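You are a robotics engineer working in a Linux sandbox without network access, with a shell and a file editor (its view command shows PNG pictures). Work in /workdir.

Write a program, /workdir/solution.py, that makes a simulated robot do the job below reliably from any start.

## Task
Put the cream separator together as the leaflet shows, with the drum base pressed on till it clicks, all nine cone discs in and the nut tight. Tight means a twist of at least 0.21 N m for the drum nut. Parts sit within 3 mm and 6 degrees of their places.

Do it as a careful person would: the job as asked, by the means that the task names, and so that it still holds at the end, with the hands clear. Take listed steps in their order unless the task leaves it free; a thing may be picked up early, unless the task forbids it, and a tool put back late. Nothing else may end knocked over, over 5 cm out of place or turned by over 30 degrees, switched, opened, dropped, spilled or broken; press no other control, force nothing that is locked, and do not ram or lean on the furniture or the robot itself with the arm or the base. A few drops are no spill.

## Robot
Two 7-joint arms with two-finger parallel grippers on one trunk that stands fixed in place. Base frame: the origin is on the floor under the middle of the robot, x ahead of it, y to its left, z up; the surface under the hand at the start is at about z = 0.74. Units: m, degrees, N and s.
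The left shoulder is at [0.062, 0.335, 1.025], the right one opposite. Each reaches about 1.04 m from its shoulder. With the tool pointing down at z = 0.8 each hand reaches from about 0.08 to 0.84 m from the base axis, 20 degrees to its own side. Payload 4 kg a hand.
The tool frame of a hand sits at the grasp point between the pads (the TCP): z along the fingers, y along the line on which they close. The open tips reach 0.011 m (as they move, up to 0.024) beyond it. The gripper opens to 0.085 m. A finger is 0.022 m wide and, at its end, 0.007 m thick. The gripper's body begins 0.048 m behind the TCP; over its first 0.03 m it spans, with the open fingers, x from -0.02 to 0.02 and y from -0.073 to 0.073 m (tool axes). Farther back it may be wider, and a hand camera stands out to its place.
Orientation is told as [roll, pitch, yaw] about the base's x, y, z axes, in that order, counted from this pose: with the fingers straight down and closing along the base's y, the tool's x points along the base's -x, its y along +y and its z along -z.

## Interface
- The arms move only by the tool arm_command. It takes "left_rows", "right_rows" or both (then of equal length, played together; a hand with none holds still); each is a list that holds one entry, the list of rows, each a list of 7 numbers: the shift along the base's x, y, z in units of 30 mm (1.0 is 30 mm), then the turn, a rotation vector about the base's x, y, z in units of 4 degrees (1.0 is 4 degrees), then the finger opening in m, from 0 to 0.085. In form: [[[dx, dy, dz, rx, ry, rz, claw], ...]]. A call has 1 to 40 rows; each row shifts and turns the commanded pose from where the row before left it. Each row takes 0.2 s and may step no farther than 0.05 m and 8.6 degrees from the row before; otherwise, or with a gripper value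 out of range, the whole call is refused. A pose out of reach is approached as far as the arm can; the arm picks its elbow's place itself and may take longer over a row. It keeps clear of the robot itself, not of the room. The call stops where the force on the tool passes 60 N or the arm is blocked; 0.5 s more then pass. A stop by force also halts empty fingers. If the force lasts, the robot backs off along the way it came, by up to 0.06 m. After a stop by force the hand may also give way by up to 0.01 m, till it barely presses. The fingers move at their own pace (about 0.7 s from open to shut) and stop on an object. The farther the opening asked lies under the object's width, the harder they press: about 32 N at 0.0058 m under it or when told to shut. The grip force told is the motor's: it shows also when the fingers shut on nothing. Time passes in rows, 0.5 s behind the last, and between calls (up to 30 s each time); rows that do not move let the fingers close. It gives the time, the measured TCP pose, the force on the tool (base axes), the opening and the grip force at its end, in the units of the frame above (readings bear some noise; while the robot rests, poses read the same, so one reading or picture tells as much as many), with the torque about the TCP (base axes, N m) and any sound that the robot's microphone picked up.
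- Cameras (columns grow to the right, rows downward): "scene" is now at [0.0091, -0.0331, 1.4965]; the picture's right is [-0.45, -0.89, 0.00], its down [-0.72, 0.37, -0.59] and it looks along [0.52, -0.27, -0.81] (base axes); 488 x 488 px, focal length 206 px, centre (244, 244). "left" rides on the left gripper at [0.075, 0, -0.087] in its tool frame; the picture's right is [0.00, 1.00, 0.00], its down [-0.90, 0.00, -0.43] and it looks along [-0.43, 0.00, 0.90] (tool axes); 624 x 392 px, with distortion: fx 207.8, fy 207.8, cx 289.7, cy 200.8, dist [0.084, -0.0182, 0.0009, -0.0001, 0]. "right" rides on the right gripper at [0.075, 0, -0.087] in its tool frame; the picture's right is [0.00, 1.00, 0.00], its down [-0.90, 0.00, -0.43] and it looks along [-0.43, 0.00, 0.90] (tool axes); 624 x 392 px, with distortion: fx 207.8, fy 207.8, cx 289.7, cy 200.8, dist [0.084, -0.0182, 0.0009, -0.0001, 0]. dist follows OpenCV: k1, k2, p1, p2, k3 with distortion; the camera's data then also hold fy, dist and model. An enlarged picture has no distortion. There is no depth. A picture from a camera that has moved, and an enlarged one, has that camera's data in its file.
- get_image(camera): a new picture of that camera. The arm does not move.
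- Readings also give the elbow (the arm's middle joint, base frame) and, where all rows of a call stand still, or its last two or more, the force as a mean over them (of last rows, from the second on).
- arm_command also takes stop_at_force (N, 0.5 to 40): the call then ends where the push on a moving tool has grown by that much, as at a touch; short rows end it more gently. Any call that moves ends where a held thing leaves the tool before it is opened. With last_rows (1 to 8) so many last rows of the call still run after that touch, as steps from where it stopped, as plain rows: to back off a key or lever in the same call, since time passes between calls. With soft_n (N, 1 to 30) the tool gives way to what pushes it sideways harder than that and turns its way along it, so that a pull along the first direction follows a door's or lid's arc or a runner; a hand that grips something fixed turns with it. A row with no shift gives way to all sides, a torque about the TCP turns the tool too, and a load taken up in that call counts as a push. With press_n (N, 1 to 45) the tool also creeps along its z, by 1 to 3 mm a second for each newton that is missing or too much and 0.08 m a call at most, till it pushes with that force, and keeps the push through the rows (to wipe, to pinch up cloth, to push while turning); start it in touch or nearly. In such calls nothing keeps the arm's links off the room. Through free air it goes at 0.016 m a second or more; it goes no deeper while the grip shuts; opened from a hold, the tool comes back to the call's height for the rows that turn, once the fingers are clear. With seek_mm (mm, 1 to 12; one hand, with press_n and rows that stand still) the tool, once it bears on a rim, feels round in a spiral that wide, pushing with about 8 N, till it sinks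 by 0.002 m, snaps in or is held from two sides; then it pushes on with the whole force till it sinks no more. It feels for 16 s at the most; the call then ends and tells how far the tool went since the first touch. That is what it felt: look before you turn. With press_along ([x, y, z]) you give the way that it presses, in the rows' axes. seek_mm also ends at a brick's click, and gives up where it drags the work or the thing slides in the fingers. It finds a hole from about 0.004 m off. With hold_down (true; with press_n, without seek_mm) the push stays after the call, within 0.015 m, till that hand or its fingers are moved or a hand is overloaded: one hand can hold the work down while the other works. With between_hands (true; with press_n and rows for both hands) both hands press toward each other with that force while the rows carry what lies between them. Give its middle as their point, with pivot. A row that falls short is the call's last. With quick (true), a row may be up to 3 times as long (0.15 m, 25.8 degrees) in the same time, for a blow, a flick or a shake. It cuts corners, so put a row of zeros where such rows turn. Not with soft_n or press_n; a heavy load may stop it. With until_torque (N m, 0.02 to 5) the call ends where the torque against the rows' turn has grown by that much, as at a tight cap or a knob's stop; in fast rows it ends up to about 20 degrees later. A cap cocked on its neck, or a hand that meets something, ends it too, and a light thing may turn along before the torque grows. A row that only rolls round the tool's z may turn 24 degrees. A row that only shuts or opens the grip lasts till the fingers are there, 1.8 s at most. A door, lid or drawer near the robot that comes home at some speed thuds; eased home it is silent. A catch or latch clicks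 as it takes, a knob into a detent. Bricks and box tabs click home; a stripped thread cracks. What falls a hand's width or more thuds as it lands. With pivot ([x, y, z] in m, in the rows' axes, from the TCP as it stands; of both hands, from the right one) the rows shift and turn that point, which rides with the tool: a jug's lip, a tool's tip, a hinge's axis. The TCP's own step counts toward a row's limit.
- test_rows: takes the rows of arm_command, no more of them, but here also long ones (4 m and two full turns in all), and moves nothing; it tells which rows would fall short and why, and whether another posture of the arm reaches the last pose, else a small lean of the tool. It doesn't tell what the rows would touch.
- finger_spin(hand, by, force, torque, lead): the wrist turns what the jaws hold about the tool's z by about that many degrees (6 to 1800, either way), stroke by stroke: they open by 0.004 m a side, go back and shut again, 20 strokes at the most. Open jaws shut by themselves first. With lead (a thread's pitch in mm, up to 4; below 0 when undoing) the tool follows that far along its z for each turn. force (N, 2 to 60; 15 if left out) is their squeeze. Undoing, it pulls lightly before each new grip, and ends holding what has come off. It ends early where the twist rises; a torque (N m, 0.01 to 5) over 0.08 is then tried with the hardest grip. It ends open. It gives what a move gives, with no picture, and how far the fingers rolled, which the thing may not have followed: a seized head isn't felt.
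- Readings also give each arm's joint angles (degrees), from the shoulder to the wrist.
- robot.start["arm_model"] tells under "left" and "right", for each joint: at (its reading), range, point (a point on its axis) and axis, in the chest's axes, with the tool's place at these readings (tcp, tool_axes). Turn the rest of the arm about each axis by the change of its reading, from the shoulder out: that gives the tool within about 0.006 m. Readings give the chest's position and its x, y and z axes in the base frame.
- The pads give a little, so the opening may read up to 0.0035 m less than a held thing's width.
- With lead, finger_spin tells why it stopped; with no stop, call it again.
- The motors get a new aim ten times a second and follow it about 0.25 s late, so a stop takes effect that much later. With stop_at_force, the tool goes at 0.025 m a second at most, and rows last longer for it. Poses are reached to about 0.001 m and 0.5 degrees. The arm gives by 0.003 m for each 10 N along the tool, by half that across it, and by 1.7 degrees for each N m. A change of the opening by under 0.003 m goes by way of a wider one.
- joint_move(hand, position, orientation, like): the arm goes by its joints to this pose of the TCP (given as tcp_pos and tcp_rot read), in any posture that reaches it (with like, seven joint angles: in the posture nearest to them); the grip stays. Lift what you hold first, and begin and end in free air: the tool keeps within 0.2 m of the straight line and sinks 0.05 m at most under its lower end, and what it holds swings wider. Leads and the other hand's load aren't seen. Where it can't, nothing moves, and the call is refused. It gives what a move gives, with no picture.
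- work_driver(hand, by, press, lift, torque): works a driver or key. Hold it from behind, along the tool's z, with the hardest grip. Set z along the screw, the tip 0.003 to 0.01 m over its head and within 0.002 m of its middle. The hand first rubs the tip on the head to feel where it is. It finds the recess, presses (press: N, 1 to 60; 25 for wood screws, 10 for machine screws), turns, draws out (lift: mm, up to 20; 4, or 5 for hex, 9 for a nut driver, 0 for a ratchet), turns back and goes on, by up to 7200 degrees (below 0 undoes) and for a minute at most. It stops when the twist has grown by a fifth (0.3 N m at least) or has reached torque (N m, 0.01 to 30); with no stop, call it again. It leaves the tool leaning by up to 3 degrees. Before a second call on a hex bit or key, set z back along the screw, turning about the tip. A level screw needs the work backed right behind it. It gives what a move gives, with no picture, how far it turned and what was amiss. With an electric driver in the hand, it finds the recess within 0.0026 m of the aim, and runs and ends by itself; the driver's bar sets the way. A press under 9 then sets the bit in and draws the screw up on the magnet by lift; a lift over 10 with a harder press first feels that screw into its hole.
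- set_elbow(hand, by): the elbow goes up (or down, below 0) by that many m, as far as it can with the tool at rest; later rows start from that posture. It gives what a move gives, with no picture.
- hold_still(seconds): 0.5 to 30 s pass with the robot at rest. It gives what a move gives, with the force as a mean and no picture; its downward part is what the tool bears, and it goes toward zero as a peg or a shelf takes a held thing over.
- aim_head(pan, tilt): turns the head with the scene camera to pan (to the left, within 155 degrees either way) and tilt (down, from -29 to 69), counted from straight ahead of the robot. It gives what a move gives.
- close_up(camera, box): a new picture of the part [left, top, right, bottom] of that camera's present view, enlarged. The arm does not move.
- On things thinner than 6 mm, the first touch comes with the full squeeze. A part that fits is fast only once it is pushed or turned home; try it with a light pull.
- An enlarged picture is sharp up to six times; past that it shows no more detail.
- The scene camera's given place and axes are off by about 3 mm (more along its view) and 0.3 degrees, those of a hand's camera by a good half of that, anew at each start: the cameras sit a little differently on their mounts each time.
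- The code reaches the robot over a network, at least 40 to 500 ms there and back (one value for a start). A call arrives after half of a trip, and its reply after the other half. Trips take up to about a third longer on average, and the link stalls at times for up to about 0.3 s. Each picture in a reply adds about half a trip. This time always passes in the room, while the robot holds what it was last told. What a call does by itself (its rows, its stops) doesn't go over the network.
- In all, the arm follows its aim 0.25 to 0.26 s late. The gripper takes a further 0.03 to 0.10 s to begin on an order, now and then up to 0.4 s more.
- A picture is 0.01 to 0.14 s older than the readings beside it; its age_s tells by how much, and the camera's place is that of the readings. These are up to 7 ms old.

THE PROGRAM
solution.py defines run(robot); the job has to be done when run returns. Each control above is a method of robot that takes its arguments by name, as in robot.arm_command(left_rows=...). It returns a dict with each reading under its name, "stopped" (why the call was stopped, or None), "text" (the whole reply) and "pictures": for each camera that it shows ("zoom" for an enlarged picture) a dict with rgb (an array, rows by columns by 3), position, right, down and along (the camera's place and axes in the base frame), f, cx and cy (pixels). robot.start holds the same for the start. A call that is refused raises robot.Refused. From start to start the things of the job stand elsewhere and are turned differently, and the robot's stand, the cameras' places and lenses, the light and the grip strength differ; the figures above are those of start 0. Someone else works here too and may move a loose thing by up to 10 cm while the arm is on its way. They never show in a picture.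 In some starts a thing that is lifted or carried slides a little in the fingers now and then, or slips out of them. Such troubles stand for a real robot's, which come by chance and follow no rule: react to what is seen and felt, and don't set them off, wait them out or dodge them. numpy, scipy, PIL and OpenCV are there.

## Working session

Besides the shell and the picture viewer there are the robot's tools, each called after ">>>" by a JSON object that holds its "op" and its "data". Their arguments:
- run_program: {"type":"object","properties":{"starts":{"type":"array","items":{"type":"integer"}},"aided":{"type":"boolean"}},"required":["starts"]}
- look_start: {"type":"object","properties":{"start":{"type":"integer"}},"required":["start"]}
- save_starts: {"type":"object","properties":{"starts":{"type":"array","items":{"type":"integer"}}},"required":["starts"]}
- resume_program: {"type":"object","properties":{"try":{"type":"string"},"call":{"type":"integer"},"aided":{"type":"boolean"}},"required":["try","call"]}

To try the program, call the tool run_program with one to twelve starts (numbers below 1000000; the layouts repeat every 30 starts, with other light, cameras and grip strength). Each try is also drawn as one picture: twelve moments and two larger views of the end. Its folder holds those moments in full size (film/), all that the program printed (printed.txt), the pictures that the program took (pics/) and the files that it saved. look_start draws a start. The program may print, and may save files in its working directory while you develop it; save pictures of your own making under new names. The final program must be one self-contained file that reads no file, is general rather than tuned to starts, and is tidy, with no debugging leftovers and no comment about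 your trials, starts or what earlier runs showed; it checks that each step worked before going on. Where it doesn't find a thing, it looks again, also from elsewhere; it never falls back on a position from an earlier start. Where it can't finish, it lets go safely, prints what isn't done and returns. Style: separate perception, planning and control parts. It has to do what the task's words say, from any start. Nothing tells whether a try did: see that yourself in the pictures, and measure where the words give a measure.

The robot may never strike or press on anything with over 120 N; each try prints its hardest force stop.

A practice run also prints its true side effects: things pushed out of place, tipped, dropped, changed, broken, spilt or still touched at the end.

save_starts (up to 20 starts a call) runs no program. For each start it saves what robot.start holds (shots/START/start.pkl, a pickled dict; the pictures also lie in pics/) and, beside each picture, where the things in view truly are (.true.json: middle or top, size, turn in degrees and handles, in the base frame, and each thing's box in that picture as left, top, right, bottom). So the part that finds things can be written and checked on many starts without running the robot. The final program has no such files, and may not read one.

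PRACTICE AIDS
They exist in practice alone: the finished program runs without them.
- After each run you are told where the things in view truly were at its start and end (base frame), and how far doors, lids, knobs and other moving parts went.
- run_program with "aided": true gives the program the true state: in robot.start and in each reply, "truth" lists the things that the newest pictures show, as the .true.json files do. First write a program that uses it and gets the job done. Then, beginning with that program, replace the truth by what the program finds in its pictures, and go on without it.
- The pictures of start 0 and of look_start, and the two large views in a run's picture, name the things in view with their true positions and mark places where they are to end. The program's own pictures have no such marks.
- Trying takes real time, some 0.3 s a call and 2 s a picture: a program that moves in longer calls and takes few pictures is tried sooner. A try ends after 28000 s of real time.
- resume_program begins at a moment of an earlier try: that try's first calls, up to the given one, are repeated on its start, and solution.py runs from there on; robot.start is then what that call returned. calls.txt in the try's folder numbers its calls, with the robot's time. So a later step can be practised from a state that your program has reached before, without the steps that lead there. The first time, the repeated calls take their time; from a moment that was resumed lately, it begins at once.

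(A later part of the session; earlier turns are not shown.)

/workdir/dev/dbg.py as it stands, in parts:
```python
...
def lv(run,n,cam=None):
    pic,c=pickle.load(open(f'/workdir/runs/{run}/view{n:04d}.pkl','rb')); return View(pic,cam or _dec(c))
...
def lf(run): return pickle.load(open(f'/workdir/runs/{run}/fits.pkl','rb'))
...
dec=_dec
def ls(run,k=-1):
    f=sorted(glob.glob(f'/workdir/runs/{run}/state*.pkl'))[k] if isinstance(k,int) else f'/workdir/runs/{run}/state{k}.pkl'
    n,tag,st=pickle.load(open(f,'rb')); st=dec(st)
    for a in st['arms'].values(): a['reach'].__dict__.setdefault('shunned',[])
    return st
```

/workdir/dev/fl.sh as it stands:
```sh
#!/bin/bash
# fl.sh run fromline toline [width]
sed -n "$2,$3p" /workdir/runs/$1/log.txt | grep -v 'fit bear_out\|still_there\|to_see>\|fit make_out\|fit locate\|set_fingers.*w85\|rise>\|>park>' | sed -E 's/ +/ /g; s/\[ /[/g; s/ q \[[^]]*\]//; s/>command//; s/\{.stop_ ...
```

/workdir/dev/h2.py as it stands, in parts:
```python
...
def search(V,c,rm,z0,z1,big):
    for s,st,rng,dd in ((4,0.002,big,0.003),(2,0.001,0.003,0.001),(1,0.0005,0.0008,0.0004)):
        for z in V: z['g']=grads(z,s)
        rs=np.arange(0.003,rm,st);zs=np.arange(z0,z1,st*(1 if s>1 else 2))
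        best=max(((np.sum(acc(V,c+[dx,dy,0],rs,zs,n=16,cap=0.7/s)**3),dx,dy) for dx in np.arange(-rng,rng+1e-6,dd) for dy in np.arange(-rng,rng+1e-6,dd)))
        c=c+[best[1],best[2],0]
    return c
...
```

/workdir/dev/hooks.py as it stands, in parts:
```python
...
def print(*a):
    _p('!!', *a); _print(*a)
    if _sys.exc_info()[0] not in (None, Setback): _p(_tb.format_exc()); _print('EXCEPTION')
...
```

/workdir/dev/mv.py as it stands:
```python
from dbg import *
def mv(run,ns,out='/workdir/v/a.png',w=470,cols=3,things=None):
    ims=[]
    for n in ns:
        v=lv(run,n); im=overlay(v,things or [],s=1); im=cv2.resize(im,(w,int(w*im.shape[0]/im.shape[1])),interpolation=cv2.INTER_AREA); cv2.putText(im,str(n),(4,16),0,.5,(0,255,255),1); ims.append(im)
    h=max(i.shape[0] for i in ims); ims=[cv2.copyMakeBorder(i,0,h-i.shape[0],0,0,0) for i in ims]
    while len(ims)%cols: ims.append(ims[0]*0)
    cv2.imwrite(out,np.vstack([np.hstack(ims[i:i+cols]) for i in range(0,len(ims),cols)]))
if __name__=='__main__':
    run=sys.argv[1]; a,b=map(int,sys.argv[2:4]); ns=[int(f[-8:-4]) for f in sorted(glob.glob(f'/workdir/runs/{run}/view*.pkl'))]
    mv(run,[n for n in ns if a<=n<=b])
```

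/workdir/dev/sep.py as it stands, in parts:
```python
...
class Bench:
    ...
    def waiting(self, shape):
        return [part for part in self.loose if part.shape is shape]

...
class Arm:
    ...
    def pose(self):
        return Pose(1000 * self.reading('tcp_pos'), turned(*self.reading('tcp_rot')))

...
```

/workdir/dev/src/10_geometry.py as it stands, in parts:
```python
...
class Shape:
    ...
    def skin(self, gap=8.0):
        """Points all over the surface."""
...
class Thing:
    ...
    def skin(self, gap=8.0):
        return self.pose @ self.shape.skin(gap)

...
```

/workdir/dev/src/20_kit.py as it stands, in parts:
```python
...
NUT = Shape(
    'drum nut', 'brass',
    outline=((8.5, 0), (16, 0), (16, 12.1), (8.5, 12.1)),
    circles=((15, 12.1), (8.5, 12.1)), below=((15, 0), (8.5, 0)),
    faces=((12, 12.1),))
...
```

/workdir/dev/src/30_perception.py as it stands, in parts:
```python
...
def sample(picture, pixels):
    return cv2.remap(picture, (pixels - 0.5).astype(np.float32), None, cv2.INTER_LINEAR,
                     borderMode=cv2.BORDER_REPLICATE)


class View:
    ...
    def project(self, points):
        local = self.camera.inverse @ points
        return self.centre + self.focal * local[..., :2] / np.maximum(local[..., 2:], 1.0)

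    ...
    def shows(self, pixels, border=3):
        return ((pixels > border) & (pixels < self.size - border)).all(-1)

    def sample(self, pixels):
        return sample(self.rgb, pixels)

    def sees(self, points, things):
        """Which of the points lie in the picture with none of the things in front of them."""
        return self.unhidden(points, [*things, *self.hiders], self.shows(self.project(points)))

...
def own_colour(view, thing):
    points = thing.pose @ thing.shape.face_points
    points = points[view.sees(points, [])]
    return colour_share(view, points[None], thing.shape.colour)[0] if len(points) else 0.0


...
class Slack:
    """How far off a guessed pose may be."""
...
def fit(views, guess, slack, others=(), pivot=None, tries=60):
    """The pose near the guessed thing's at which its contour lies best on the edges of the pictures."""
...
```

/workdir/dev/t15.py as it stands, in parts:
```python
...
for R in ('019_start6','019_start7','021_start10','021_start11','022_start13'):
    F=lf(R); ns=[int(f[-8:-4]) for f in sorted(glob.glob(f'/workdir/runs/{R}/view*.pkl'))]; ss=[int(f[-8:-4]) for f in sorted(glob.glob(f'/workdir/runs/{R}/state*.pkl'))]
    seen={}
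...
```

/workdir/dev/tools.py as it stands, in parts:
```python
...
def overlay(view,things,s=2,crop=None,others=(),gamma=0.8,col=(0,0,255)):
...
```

View /workdir/runs/023_start16/film.png

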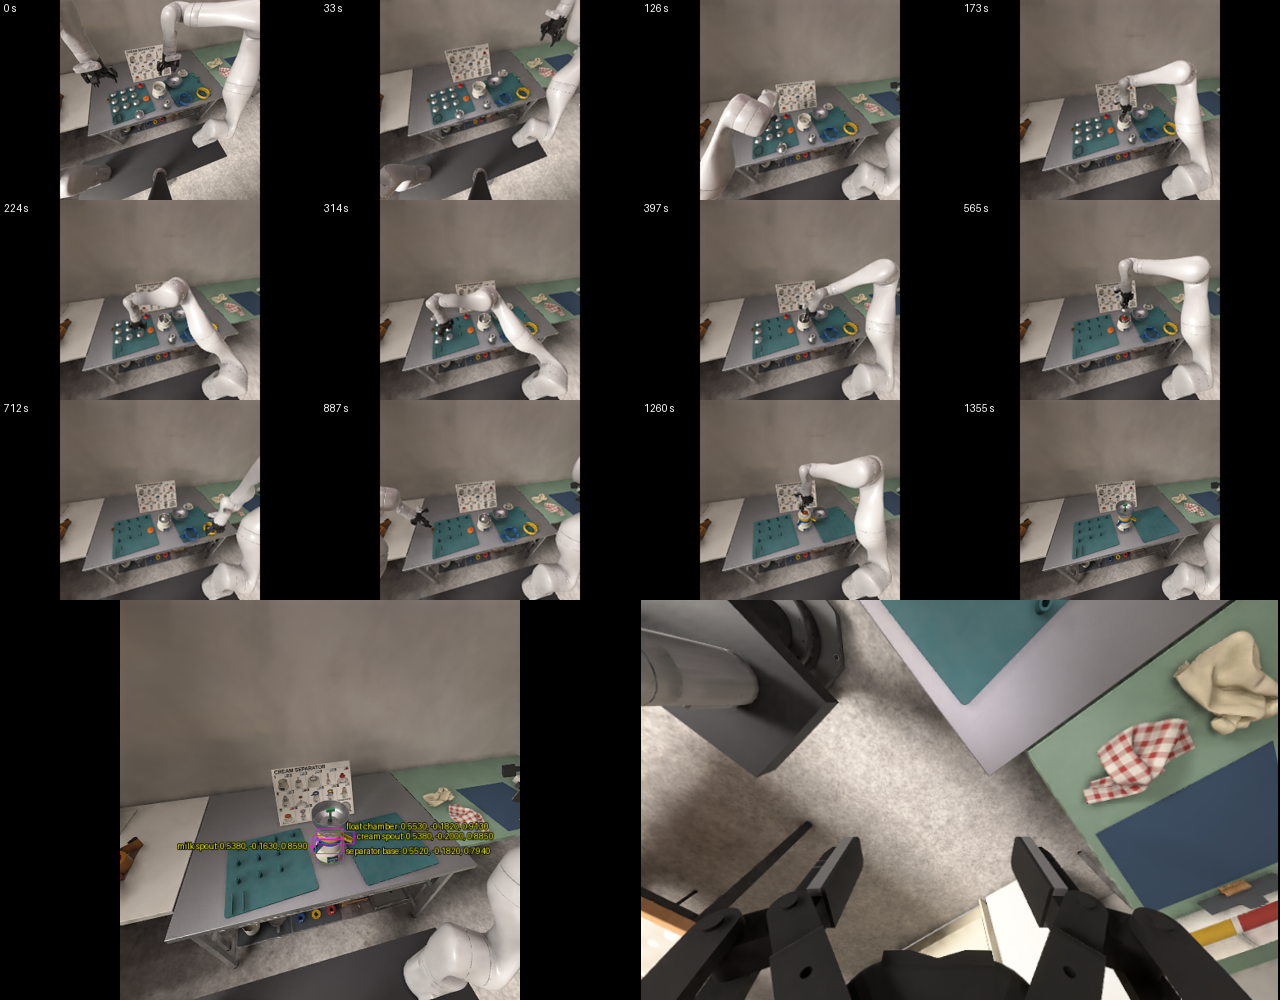

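```bash
cd /workdir/dev; ./fl.sh 023_start16 379 790 150 | grep -v "park\|survey" | head -90; sed -n 1,20p /workdir/runs/023_start16/log.txt | cut -c1-140
```

```text
== checkpoint 248 drum nut
249 582s up>travel>travel>raise_elbow set_elbow r [551.5 -184.3 937.4] [0 0 -135] F [-0.2 0.2 -0.1] w84.8 {'by': 0.018553826068598483} 
250 588s ine_up>travel>travel r [236.3 -551.5 843.2] [-2 -9 -135] F [0.6 1. 0.1] w69.8 
 fit measure [251] drum nut (231.2,-551.6,747.0 t9.6 h-1.1)  m0.14 s1.00
!! Setback: the drum nut is not where it was.
252 589s et_clear>set_fingers r [236.3 -551.6 843.3] [-2 -9 -135] F [0.3 -0.2 -1.6] w73.9 
== checkpoint 252 drum nut
 fit measure [273] drum nut (319.0,-552.3,752.1 t79.6 h-0.8)  m0.79 s0.66
!! Setback: the drum nut is not where it was.
== checkpoint 273 drum nut
280 695s ee>travel>travel>raise_elbow set_elbow r [578. -597.8 827.5] [0 0 -90] F [0.3 -0.5 -0.4] w85.0 {'by': 0.054077252748480305} 
289 725s ee>travel>travel>raise_elbow set_elbow r [396.1 -591.4 839.6] [0 0 60] F [0.1 -1.5 -0.1] w84.9 {'by': 0.02290537311882531} 
 fit measure [290] drum nut (366.0,-619.7,758.1 t64.5 h2.4)  m0.31 s0.88
!! Setback: the drum nut is not where it was.
== checkpoint 290 drum nut
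297 752s ee>travel>travel>raise_elbow set_elbow r [563.4 -535.9 826.5] [0 0 -75] F [0.6 -0.7 -0.3] w84.7 {'by': 0.03188854922907444} 
310 799s ee>travel>travel>raise_elbow set_elbow r [393.7 -389.9 824. ] [0 0 45] F [-0.4 -0.1 -0.4] w84.9 {'by': 0.02223304411637423} 
 fit measure [329] drum nut (610.9,283.1,746.4 t25.8 h90.8)  m0.99 s1.00
332 887s ine_up>travel>travel l [609.7 293.6 838.7] [12 23 124] F [-0.3 0.4 0. ] w70.5 
333 889s up>travel>travel>raise_elbow set_elbow l [610. 293.7 839.2] [12 23 124] F [-0.4 -0.3 1.1] w70.5 {'by': 0.026969194601509344} 
 fit measure [334] drum nut (610.5,282.1,746.9 t26.1 h90.8)  m1.00 s1.00
335 890s ere>take>grasp>glide l [609.6 293.8 824.8] [12 24 124] F [0.4 -0.2 0.8] w41.2 
336 893s here>take>grasp>feel l [610.6 292.9 773.8] [12 24 124] F [-1.4 -0.7 -0.6] w41.2 {5.0} 
337 894s re>take>grasp>settle l [609.4 292.9 774.6] [12 24 124] F [-0.2 0.4 0.6] w41.2 
338 895s re>take>grasp>settle l [609.2 293.8 775.3] [12 23 124] F [-0.1 0.4 0.5] w41.2 
339 897s here>take>grasp>feel l [609.3 295.4 769.2] [12 23 124] F [1. -0.9 1.2] w41.2 {2.5}  6 : TOUCH; 
340 898s ke>grasp>set_fingers l [609.5 294.3 769.7] [12 23 124] F [-1.6 1. 2.4] w31.3 
341 902s t_down>travel>travel l [431.1 135. 819.5] [0 0 120] F [-0.5 0.6 -0.6] w31.3 
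 fit measure_load [342] drum nut (431.2,133.2,793.6 t0.3 h90.2)  m1.00 s1.00
343 904s where>put_down>glide l [431.1 135.8 819.2] [0 0 120] F [0.3 -0.4 -0.3] w31.3 
344 905s >put_down>lower>feel l [430.9 137. 798.3] [0 0 120] F [0.8 -0.2 -0.4] w31.3 {4.0} 
345 908s >put_down>lower>feel l [431.2 137.4 773.9] [0 0 120] F [-0.1 -0.4 1.2] w31.3 {4.0}  13 : TOUCH; 
346 909s e>let_go>set_fingers l [431.2 137.5 773.8] [0 0 120] F [-0.4 -0.1 0.2] w40.6 
351 933s ine_up>travel>travel r [432. 136.7 946.7] [0 0 -135] F [0.3 -0.2 0.8] w69.7 
352 935s ine_up>travel>travel r [431.2 137.2 844. ] [0 0 -135] F [0.3 0.5 0.3] w69.7 
 fit measure [353] drum nut (432.1,136.3,747.5 t0.2 h89.7)  m0.96 s1.00
354 936s new>take>grasp>glide r [431.7 137.2 828.6] [0 0 -135] F [0.4 0.5 0. ] w44.2 
355 939s anew>take>grasp>feel r [432. 136.4 773.6] [0 0 -135] F [-0.1 -1. -1.1] w44.2 {5.0} 
356 941s ke>grasp>set_fingers r [432. 136.3 773.5] [0 0 -135] F [-0.4 -0.6 0.3] w30.5 
1 2s >use>park>travel>raise_elbow set_elbow r [ 494.  -226.4 1037.9] [0 0 0] F [ 0.1 -0.8  0.1] w85.4 q [-37  83  14  78 154] {'by': 0.03596
2 10s rvey>use>park>travel>command  r [ 290.9 -660.6 1149.6] [   0    0 -130] F [-0.3 -0.6 -0.2] w85.4 q [  3  74  -1  94 106]  
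3 15s survey>travel>travel>command  l [ 500.   230.4 1160.5] [ 0  0 90] F [-0.4  0.7 -0.5] w85.4 q [-6 61  2 99 76]  
5 20s rvey>use>park>travel>command  l [ 290.3  659.3 1150.3] [  0   0 130] F [-0.2  0.8  0.7] w85.4 q [ 23  74  -5  94 110]  
6 26s survey>travel>travel>command  r [ 529.9  -38.7 1160.2] [  0   0 -90] F [-0.9  0.4  0.3] w85.4 q [-29  29  20 113  51]  
8 29s survey>travel>travel>command  r [ 531.8 -331.3 1161.8] [  0   0 -90] F [-0.7 -0.3 -0.3] w85.4 q [-29  56  12 102  82]  
10 33s survey>travel>travel>command  r [ 528.1 -649.4 1158.2] [  0   0 -90] F [-0.1  0.1 -0.3] w85.4 q [-24  24  18 115 119]  
12 34s ist>get_ready>locate_leaflet aim_head r [ 528.1 -649.3 1158.2] [  0   0 -90] F [ 0.1  0.1 -0.5] w85.4 q [-24  24  18 115 119] {'pan':
14 70s to_see>travel>travel>command  r [ 416.1 -216.4  902.3] [  0   0 -90] F [-0.2 -0.7  0.6] w85.4 q [-35 112  17  50  54]  
16 77s to_see>travel>travel>command  r [ 540.2 -171.7  942.9] [  0   0 150] F [-0.5 -0.6 -0.9] w85.4 q [ -6  83   3  65 -51]  
18 86s to_see>travel>travel>command  r [590.1 -41.3 943.4] [0 0 0] F [ 0.3  0.2 -0.6] w85.4 q [-52  57  40  85 130]  
19 87s to_see>travel>travel>command  r [591.6 -41.9 903.7] [0 0 0] F [-0.1 -0.5 -0.5] w85.4 q [-51  60  41  80 129]  
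20 89s ee>travel>travel>raise_elbow set_elbow r [591.5 -42.  904. ] [0 0 0] F [0.2 0.2 0.6] w85.4 q [-20  61  16  73 142] {'by': 0.045300788
   fit calibrate [15, 17, 21] separator base (553.3,-181.5,740.0 t0.0 h-0.0) step [ 0.5  0.1 -0.  -0.  -0.  -0. ] m0.85 s0.69
   fit calibrate [15] separator base (553.2,-181.5,740.0 t0.1 h-0.0) step [-0.   0.   0.  -0.1  0.  -0. ] m0.90 s0.69
   fit calibrate [17] separator base (553.6,-181.6,740.1 t0.1 h0.0) step [ 0.3 -0.1  0.1  0.1 -0.1  0. ] m0.84 s0.66
   fit calibrate [21] separator base (552.9,-181.5,740.3 t0.2 h-0.0) step [-0.3 -0.   0.3 -0.2  0.  -0. ] m0.86 s0.61
   fit calibrate [15] separator base (553.2,-181.7,740.1 t0.2 h24.5) step [-0.1 -0.3  0.1 -0.1 -0.1  0. ] m0.90 s0.68
   fit calibrate [17] separator base (553.2,-181.5,740.0 t0.0 h24.5) step [ 0.  -0.2  0.  -0.   0.   0. ] m0.85 s0.67
   fit calibrate [21] separator base (553.3,-181.5,740.1 t0.1 h24.5) step [ 0.1 -0.2  0.1 -0.1 -0.1  0. ] m0.84 s0.61
```

```bash
cd /workdir/dev; sed -n 379,790p /workdir/runs/023_start16/log.txt | grep -v "command\|set_elbow\|still_there" | awk '{print $2,$3,$4,$5,$6,$7,$8,$9,$10, $(NF-1), $NF}' | awk '$1=="make_out"{k=$2$3; if(!(k in m)||$(NF-1)>m[k]){m[k]=$(NF-1); l[k]=$0}; next} END{for(k in l) print l[k]}' | sort -t'[' -k2 -n; python3 mv.py 023_start16 251 329;  python3 - <<'E'
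from mv import *
mv('023_start16',[4,7,9,11],out='/workdir/v/b.png',w=700,cols=2)
E
```

```text
make_out [256, 258] drum nut (342.3,-527.4,754.0 t121.9 h162.0) step m0.50 s1.00
make_out [262, 265] drum nut (389.4,-613.7,760.4 t103.4 h-92.3) step m0.57 s0.47
make_out [269, 271] drum nut (357.3,-561.2,763.9 t128.9 h10.9) step m0.68 s0.49
make_out [277, 281] drum nut (459.4,-547.5,762.4 t122.9 h-148.4) step m0.58 s0.62
make_out [285, 287] drum nut (373.5,-623.9,750.5 t61.0 h2.6) step m0.69 s0.67
make_out [294, 298] drum nut (439.4,-539.0,760.9 t95.3 h-168.5) step m0.52 s0.47
make_out [302, 304] drum nut (368.6,-577.0,742.4 t53.9 h13.2) step m0.96 s0.15
make_out [308, 311] drum nut (417.9,-519.7,764.0 t102.5 h-94.9) step m0.39 s1.00
make_out [325, 327] drum nut (610.2,288.3,757.6 t153.8 h90.8) step m0.87 s1.00
```

View /workdir/v/b.png

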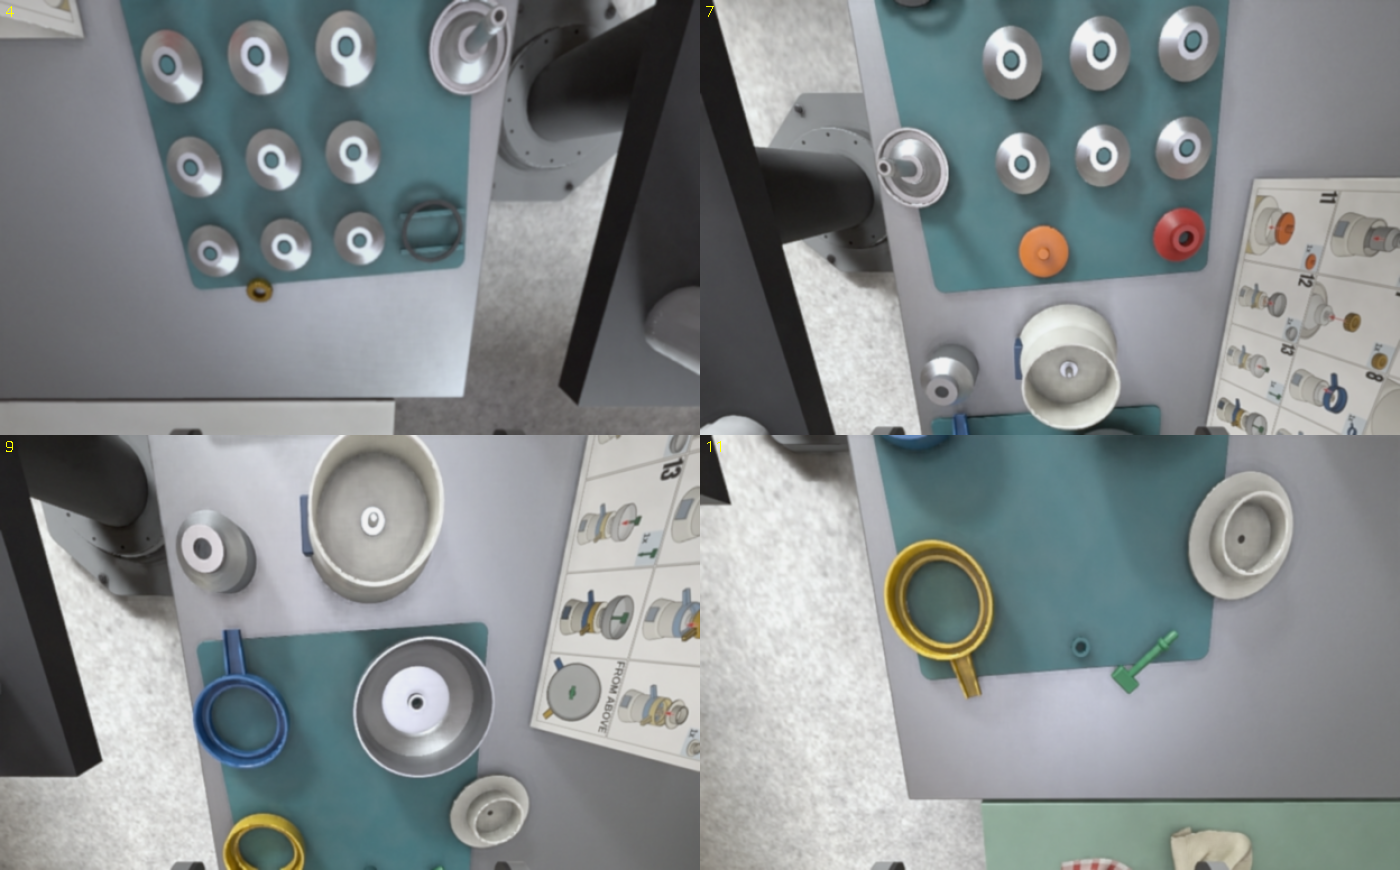

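```bash
cd /workdir/dev; cat > t18.py <<'E'
from mv import *
R='023_start16'; F=[f for f in lf(R) if f['guess'][2]['shape'][1]=='NUT']
best={}
for f in F:
    k=tuple(f['views'])
    if 250<k[0]<330 and ('make_out' in f['where'] or 'measure' in f['where']) and (k not in best or f['match']>best[k]['match']): best[k]=f
ims=[]
for k,f in best.items():
    for n in k:
        v=lv(R,n); T=Thing(NUT,dec(f['pose'])); im=overlay(v,[T],s=1); im=cv2.resize(im,(280,174),interpolation=cv2.INTER_AREA); cv2.putText(im,f"{n} {f['match']:.2f} c{own_colour(v,T):.1f}",(4,16),0,.5,(0,255,255),1); ims.append(im)
while len(ims)%5: ims.append(ims[0]*0)
cv2.imwrite('/workdir/v/a.png',np.vstack([np.hstack(ims[i:i+5]) for i in range(0,len(ims),5)]))
E
python3 t18.py
```

```text
(no output)
```

View /workdir/v/a.png

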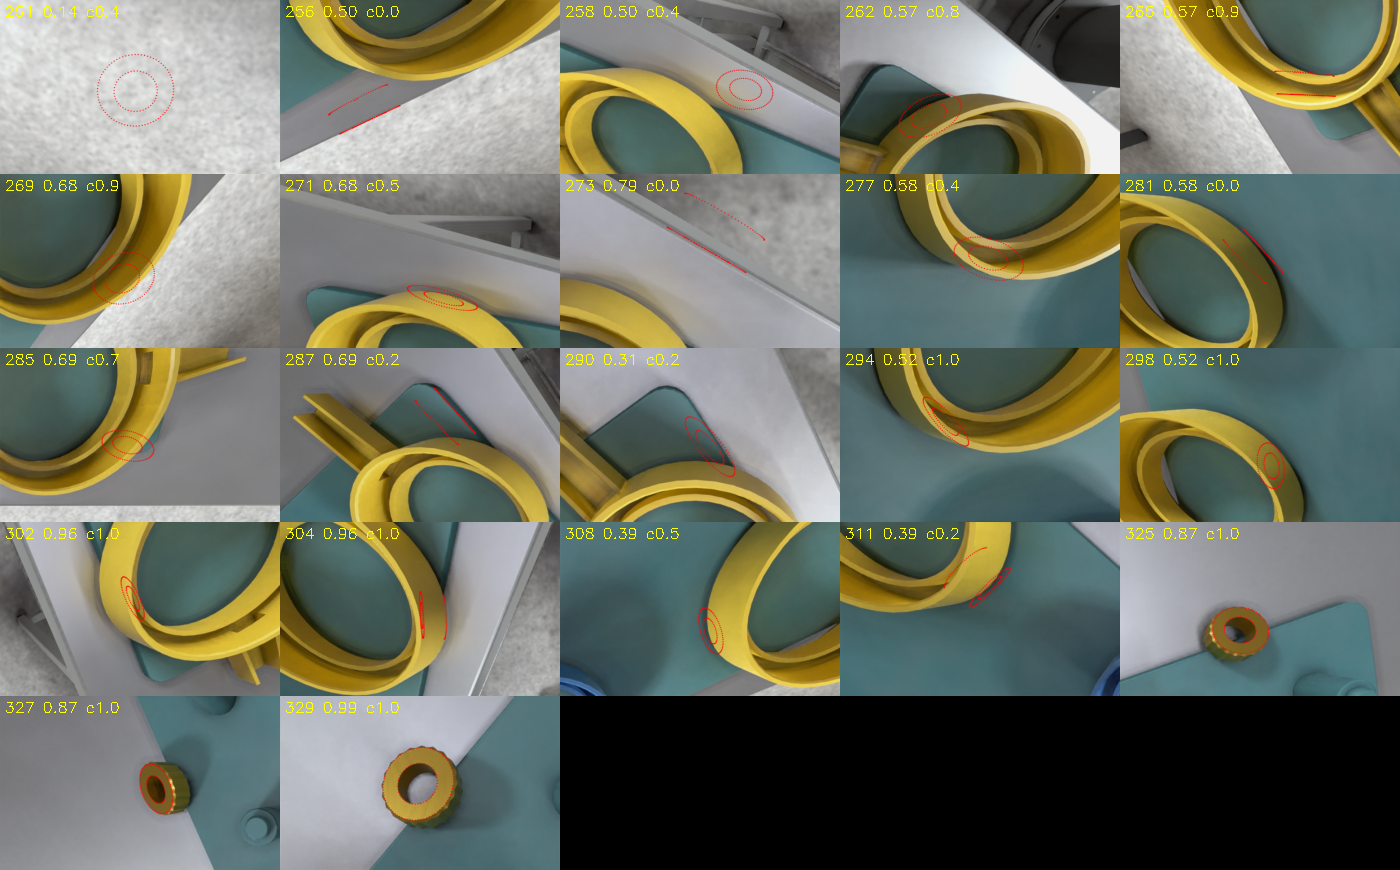

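```bash
cd /workdir/dev; cat > t19.py <<'E'
from mv import *
def real(v,T,pts):
    pts=T.pose@pts; pts=pts[v.sees(pts,[T])]
    if not len(pts): return -1
    h,s,val=np.moveaxis(cv2.cvtColor(v.sample(v.project(pts)[None])/np.float32(255),cv2.COLOR_RGB2HSV),-1,0)
    return np.mean(((h-25)%360<70)&(s>0.1)&(val>.08)), np.mean(((h-25)%360<70)&(s>0.2)&(val>.08))
for run in sorted(glob.glob('/workdir/runs/0*')):
    R=run.split('/')[-1]
    try: F=lf(R)
    except Exception: continue
    out=[]
    for f in F:
        if f['guess'][2]['shape'][1]=='NUT' and len(f['views'])==1 and f['match']>0.75 and ('measure' in f['where'] or 'still' in f['where']):
            try: v=lv(R,f['views'][0])
            except Exception: continue
            v.camera=dec(f['cams'][0]); T=Thing(NUT,dec(f['pose'])); a=real(v,T,NUT.face_points+(0,0,.5)); b=real(v,T,NUT.skin(3.0))
            if a!=-1 and a[0]<0.7: out.append(f"{f['views'][0]}:{a[0]:.2f}/{b[0]:.2f}/{b[1]:.2f}")
    print(R,out)
v=lv('023_start16',4); print([(round(r,2),ps(t.pose)) for r,t in search(v,NUT,744,5,[])])
for n in (9,11):
    v=lv('023_start16',n); print([(round(r,2),ps(t.pose),real(v,t,NUT.skin(3.))) for r,t in search(v,NUT,744,5,[])])
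E
python3 t19.py; cat > t20.py <<'E'
from mv import *
for run in sorted(glob.glob('/workdir/runs/0*')):
    R=run.split('/')[-1]
    try: F=lf(R)
    except Exception: continue
    best={}
    for i,f in enumerate(F):
        k=tuple(f['views'])
        if 'make_out' in f['where'] and len(k)==2 and (k not in best or f['match']>best[k][1]['match']): best[k]=(i,f)
    for k,(i,f) in best.items():
        nx=next((g for g in F[i:] if 'measure' in g['where']),None)
        print(R,k,f['guess'][2]['shape'][1],ps(dec(f['pose'])),f"{f['match']:.2f}",'next',nx and (nx['views'],round(nx['match'],2),round(np.linalg.norm(dec(nx['pose']).p-dec(f['pose']).p))))
E
python3 t20.py | sed 's/np.float64//g'
```

```text
008_start0 []
009_start0 []
011_start0 []
011_start4 []
012_start4 []
014_start1 []
015_start1 []
015_start2 []
016_start1 []
017_start5 []
017_start6 []
018_start5 []
019_start6 []
019_start7 []
020_start8 []
020_start9 []
021_start10 []
021_start11 []
022_start12 []
022_start13 []
023_start14 []
023_start15 []
023_start16 ['273:0.00/0.00/0.00']
023_start17 []
[(np.float64(0.89), '(486.0,224.1,739.7) tilt 1.8 hd 0.0'), (np.float64(0.88), '(575.0,231.1,741.2) tilt 2.1 hd -0.0'), (np.float64(0.88), '(582.7,139.2,740.8) tilt 1.7 hd 0.0'), (np.float64(0.89), '(493.4,132.0,740.6) tilt 0.5 hd -0.0'), (np.float64(0.89), '(500.8,40.0,741.1) tilt 2.2 hd 0.0')]
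[(np.float64(0.6), '(614.2,-359.3,731.4) tilt 16.5 hd 2.3', (np.float64(0.0), np.float64(0.0))), (np.float64(0.68), '(232.6,-554.9,747.0) tilt 9.4 hd -0.6', (np.float64(0.0), np.float64(0.0)))]
[(np.float64(0.63), '(233.1,-746.9,745.7) tilt 3.4 hd 0.0', (np.float64(0.0), np.float64(0.0)))]
021_start10 (43, 45) DRUM (377.3,-57.5,745.2) tilt 7.8 hd -0.0 0.93 next ([47], (0.98), 0)
021_start10 (164, 166) DISC (617.5,-26.3,748.2) tilt 0.1 hd -0.1 1.00 next ([168], (0.96), 0)
021_start10 (179, 181) DISC (618.4,-29.2,748.3) tilt 0.1 hd -102.7 0.98 next ([183], (0.97), 0)
021_start10 (229, 231) DISC (571.2,-27.5,748.2) tilt 0.1 hd -102.9 0.99 next ([233], (0.98), 0)
021_start10 (339, 341) HOOD (432.8,148.0,748.1) tilt 0.0 hd 0.0 0.89 next ([343], (0.93), 0)
021_start10 (365, 369) NUT (362.6,51.8,757.2) tilt 157.1 hd -129.6 0.91 next ([371], (1.0), 12)
021_start10 (400, 402) MILK_SPOUT (368.3,-160.5,739.4) tilt 0.3 hd -108.2 0.96 next ([404], (0.93), 0)
021_start10 (429, 431) CREAM_SPOUT (403.2,-511.9,748.0) tilt 0.1 hd 54.3 0.99 next ([434], (1.0), 0)
021_start10 (476, 478) FLOAT (491.7,3.7,748.2) tilt 0.2 hd 0.0 0.95 next ([480], (0.94), 0)
021_start10 (529, 531) PLUG (540.0,-508.4,757.0) tilt 92.8 hd -122.1 0.89 next ([533], (0.94), 1)
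021_start11 (40, 42) DRUM (394.1,-319.8,740.3) tilt 0.0 hd -0.0 0.97 next ([44], (0.99), 0)
021_start11 (119, 121) DISC (755.3,-69.4,754.5) tilt 60.3 hd 13.6 0.56 next ([123], (0.2), 12)
021_start11 (355, 357) DISC (681.7,-59.3,765.2) tilt 0.0 hd 102.3 0.99 next ([359], (1.0), 0)
021_start11 (606, 608) DISC (599.0,32.7,764.9) tilt 0.2 hd 0.0 0.99 next ([610], (1.0), 0)
021_start11 (706, 708) DISC (611.4,-173.5,761.5) tilt 179.8 hd -180.0 0.73 next ([710], (0.77), 0)
022_start13 (75, 77) CREAM_SPOUT (443.7,-524.7,748.1) tilt 0.2 hd -148.5 0.98 next ([79], (0.97), 0)
022_start13 (117, 120) CHAMBER (522.8,-163.3,793.0) tilt 116.4 hd 111.0 0.68 next ([122], (0.67), 0)
022_start13 (132, 134) CHAMBER (537.1,-162.9,790.3) tilt 123.9 hd 113.9 0.70 next ([136], (0.64), 1)
022_start13 (151, 154) CHAMBER (543.7,-174.1,789.2) tilt 140.6 hd 89.2 0.79 next ([156], (0.71), 1)
023_start15 (271, 274) MILK_SPOUT (299.1,-486.8,747.7) tilt 0.1 hd 96.8 0.98 next ([276], (0.96), 0)
023_start16 (256, 258) NUT (342.3,-527.4,754.0) tilt 121.9 hd 162.0 0.50 next ([273], (0.79), 34)
023_start16 (262, 265) NUT (389.4,-613.7,760.4) tilt 103.4 hd -92.3 0.57 next ([273], (0.79), 94)
023_start16 (269, 271) NUT (357.3,-561.2,763.9) tilt 128.9 hd 10.9 0.68 next ([273], (0.79), 41)
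023_start16 (277, 281) NUT (459.4,-547.5,762.4) tilt 122.9 hd -148.4 0.58 next ([290], (0.31), 118)
023_start16 (285, 287) NUT (373.5,-623.9,750.5) tilt 61.0 hd 2.6 0.69 next ([290], (0.31), 11)
023_start16 (294, 298) NUT (439.4,-539.0,760.9) tilt 95.3 hd -168.5 0.52 next ([329], (0.99), 840)
023_start16 (302, 304) NUT (368.6,-577.0,742.4) tilt 53.9 hd 13.2 0.96 next ([329], (0.99), 894)
023_start16 (308, 311) NUT (417.9,-519.7,764.0) tilt 102.5 hd -94.9 0.39 next ([329], (0.99), 826)
023_start16 (325, 327) NUT (610.6,283.0,746.7) tilt 26.2 hd 90.8 0.87 next ([329], (0.99), 0)
```

```bash
cd /workdir/dev; cat > t21.py <<'E'
from mv import *
ims=[]
for run in sorted(glob.glob('/workdir/runs/0*')):
    R=run.split('/')[-1]
    try: F=lf(R); st=ls(R,0)
    except Exception: continue
    if R[:3] in ('008','009','012','014','016','018'): continue
    nuts=[dec(f['pose']) for f in F if f['guess'][2]['shape'][1]=='NUT' and 'measure' in f['where'] and f['match']>.85][:1] or [t.pose for t in st['bench'].waiting(NUT)]
    ns=[int(f[-8:-4]) for f in sorted(glob.glob(f'/workdir/runs/{R}/view*.pkl'))][:4]
    for n in ns:
        for p in nuts:
            v=lv(R,n); T=Thing(NUT,p)
            if not v.shows(v.project(T.middle),15): continue
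            f=fit([v],T,Slack(3,3,2)); T.pose=f.pose
            px=v.project(T.pose@NUT.face_points)[None]
            h,s,val=np.moveaxis(cv2.cvtColor(v.sample(px)/np.float32(255),cv2.COLOR_RGB2HSV),-1,0)
            c=v.project(T.middle).astype(int); im=cv2.copyMakeBorder(np.clip(v.rgb,0,255).astype(np.uint8)[...,::-1],40,40,40,40,0)[c[1]+10:c[1]+70,c[0]+10:c[0]+70]
            im=cv2.resize(im,(140,140),interpolation=cv2.INTER_CUBIC); cv2.putText(im,f'{R[1:3]}_{R[9:]} h{np.median(h):.0f} s{np.median(s):.2f}',(2,12),0,.4,(0,0,255),1); ims.append(im)
while len(ims)%10: ims.append(ims[0]*0)
cv2.imwrite('/workdir/v/a.png',np.vstack([np.hstack(ims[i:i+10]) for i in range(0,len(ims),10)]))
E
python3 t21.py
```

```text
(no output)
```

View /workdir/v/a.png

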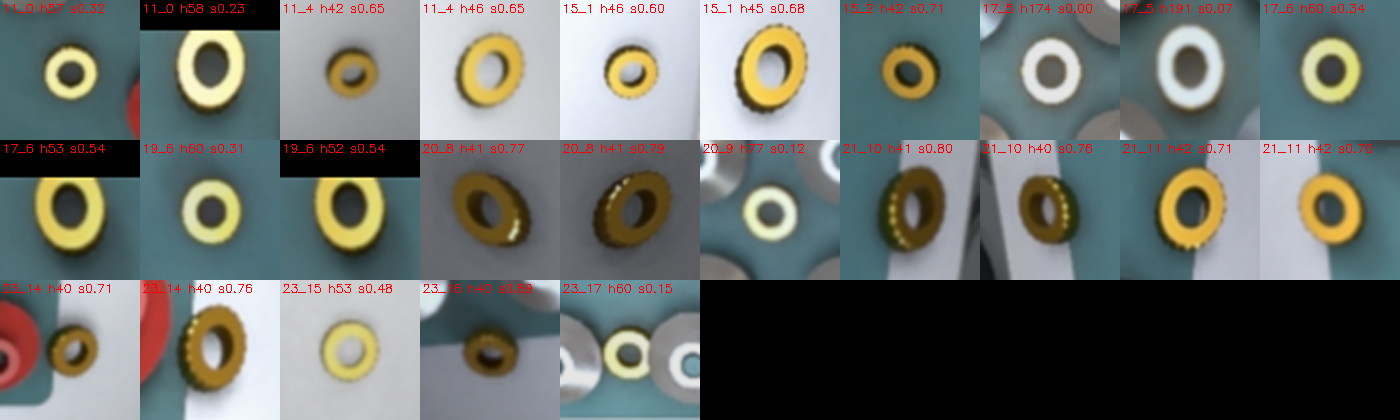

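```bash
cd /workdir/dev; ./fl.sh 023_start15 354 384 150 | grep -v "read_label\|find_label"; ./fl.sh 023_start14 511 560 150; python3 - <<'E'
from mv import *
ims=[]
for R,sh,lo,hi in (('023_start15','MILK_SPOUT',255,277),('023_start14','PLUG',355,380)):
    for f in lf(R):
        if f['guess'][2]['shape'][1]==sh and lo<f['views'][0]<hi and 'measure' in f['where']:
            v=lv(R,f['views'][0]); g=dec(f['guess']); im=overlay(v,[Thing(g.shape,dec(f['pose']))],s=1); im2=overlay(v,[g],s=1,col=(0,255,0)); im=np.where((im2==(0,255,0)).all(-1,keepdims=True),im2,im)
            im=cv2.resize(im,(466,290),interpolation=cv2.INTER_AREA); cv2.putText(im,f"{f['views'][0]} {f['match']:.2f}",(4,16),0,.5,(0,255,255),1); ims.append(im)
while len(ims)%3: ims.append(ims[0]*0)
cv2.imwrite('/workdir/v/a.png',np.vstack([np.hstack(ims[i:i+3]) for i in range(0,len(ims),3)]))
E
```

```text
== checkpoint 259 milk spout
262 820s ine_up>travel>travel r [350.5 -504.4 863.2] [0 0 73] F [0.1 -0.6 -0.5] w70.5 
 fit measure [263] milk spout (299.1,-486.8,747.6 t0.1 h-2.2)  m0.87 s0.95
!! Setback: the milk spout is not where it was.
264 822s et_clear>set_fingers r [350.6 -504.3 863.5] [0 0 73] F [0.4 -0.4 -0.8] w74.4 
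== checkpoint 264 milk spout
== checkpoint 354 plug
355 928s ine_up>travel>travel r [480.6 -611.9 914.4] [0 2 -158] F [-0.7 -0.6 -0.8] w70.5 
 fit measure [356] plug (482.5,-617.2,751.9 t3.9 h110.4)  m0.70 s0.61
357 929s tch>take>grasp>glide r [483.7 -610.7 902.1] [3 -2 -160] F [0.2 0. -0.6] w28.2 
358 932s etch>take>grasp>feel r [482.6 -610.2 845.7] [3 -2 -160] F [-0.9 -0.3 -1. ] w28.2 {5.0} 
359 933s ke>grasp>set_fingers r [482.6 -610.2 845.8] [3 -2 -160] F [-0.6 0.7 0. ] w2.1 
360 934s ke>grasp>set_fingers r [482.6 -610.2 845.8] [3 -2 -160] F [0.4 -0.2 0.2] w28.3 
!! Setback: the fingers missed the plug.
361 935s et_clear>set_fingers r [482.6 -610.2 845.8] [3 -2 -160] F [-0.5 0.7 -0.1] w32.3 
== checkpoint 362 plug
363 946s ine_up>travel>travel r [482.6 -609.8 915.9] [-3 2 20] F [0.6 -0.5 -0.4] w70.0 
364 948s up>travel>travel>raise_elbow set_elbow r [482.8 -610.7 916.3] [-3 2 20] F [-0.1 0.1 -0.2] w70.0 {'by': 0.08082254732913702} 
 fit measure [365] plug (483.1,-615.8,751.6 t3.8 h112.4)  m0.26 s0.60
!! Setback: the plug is not where it was.
366 949s et_clear>set_fingers r [482.7 -610.6 916.2] [-3 2 20] F [-0.6 -0.3 -0.5] w74.4 
== checkpoint 366 plug
373 972s ee>travel>travel>raise_elbow set_elbow r [620.1 -650.6 852.3] [0 0 -90] F [-0.3 -0.9 0.1] w85.1 {'by': 0.01847641387125759} 
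375 979s ine_up>travel>travel r [512. -606.6 841.6] [0 -48 -159] F [-0.1 0.7 -0.6] w70.2 
 fit measure [376] plug (434.3,-635.3,757.3 t93.0 h-160.0)  m0.95 s0.76
377 980s tch>take>grasp>glide r [511.9 -605.4 827.1] [0 -48 -159] F [-0.5 0.6 -0.4] w43.4 
378 983s etch>take>grasp>feel r [512.8 -605.8 776. ] [0 -48 -160] F [0.1 0.1 0.3] w43.4 {5.0} 
379 985s etch>take>grasp>feel r [512.9 -606.1 771. ] [0 -48 -160] F [0.2 -0.4 1.2] w43.4 {2.5}  7 : TOUCH; 
380 987s ke>grasp>set_fingers r [513.1 -605.8 771.6] [0 -48 -160] F [-0.6 1.2 3.2] w34.2 
381 996s >stage>travel>travel r [441. -278.6 1098. ] [0 45 179] F [-0.9 -0.4 -0.5] w34.2 
 fit measure_load [382] plug (461.1,-278.8,1013.9 t0.6 h-0.6)  m0.84 s0.61
 fit measure_load [382] plug (461.2,-278.5,1010.6 t0.4 h-0.5)  m0.80 s0.62
 fit follow_stack [382] bowl (460.2,-278.5,922.2 t0.0 h179.2)  m0.97 s0.65
```

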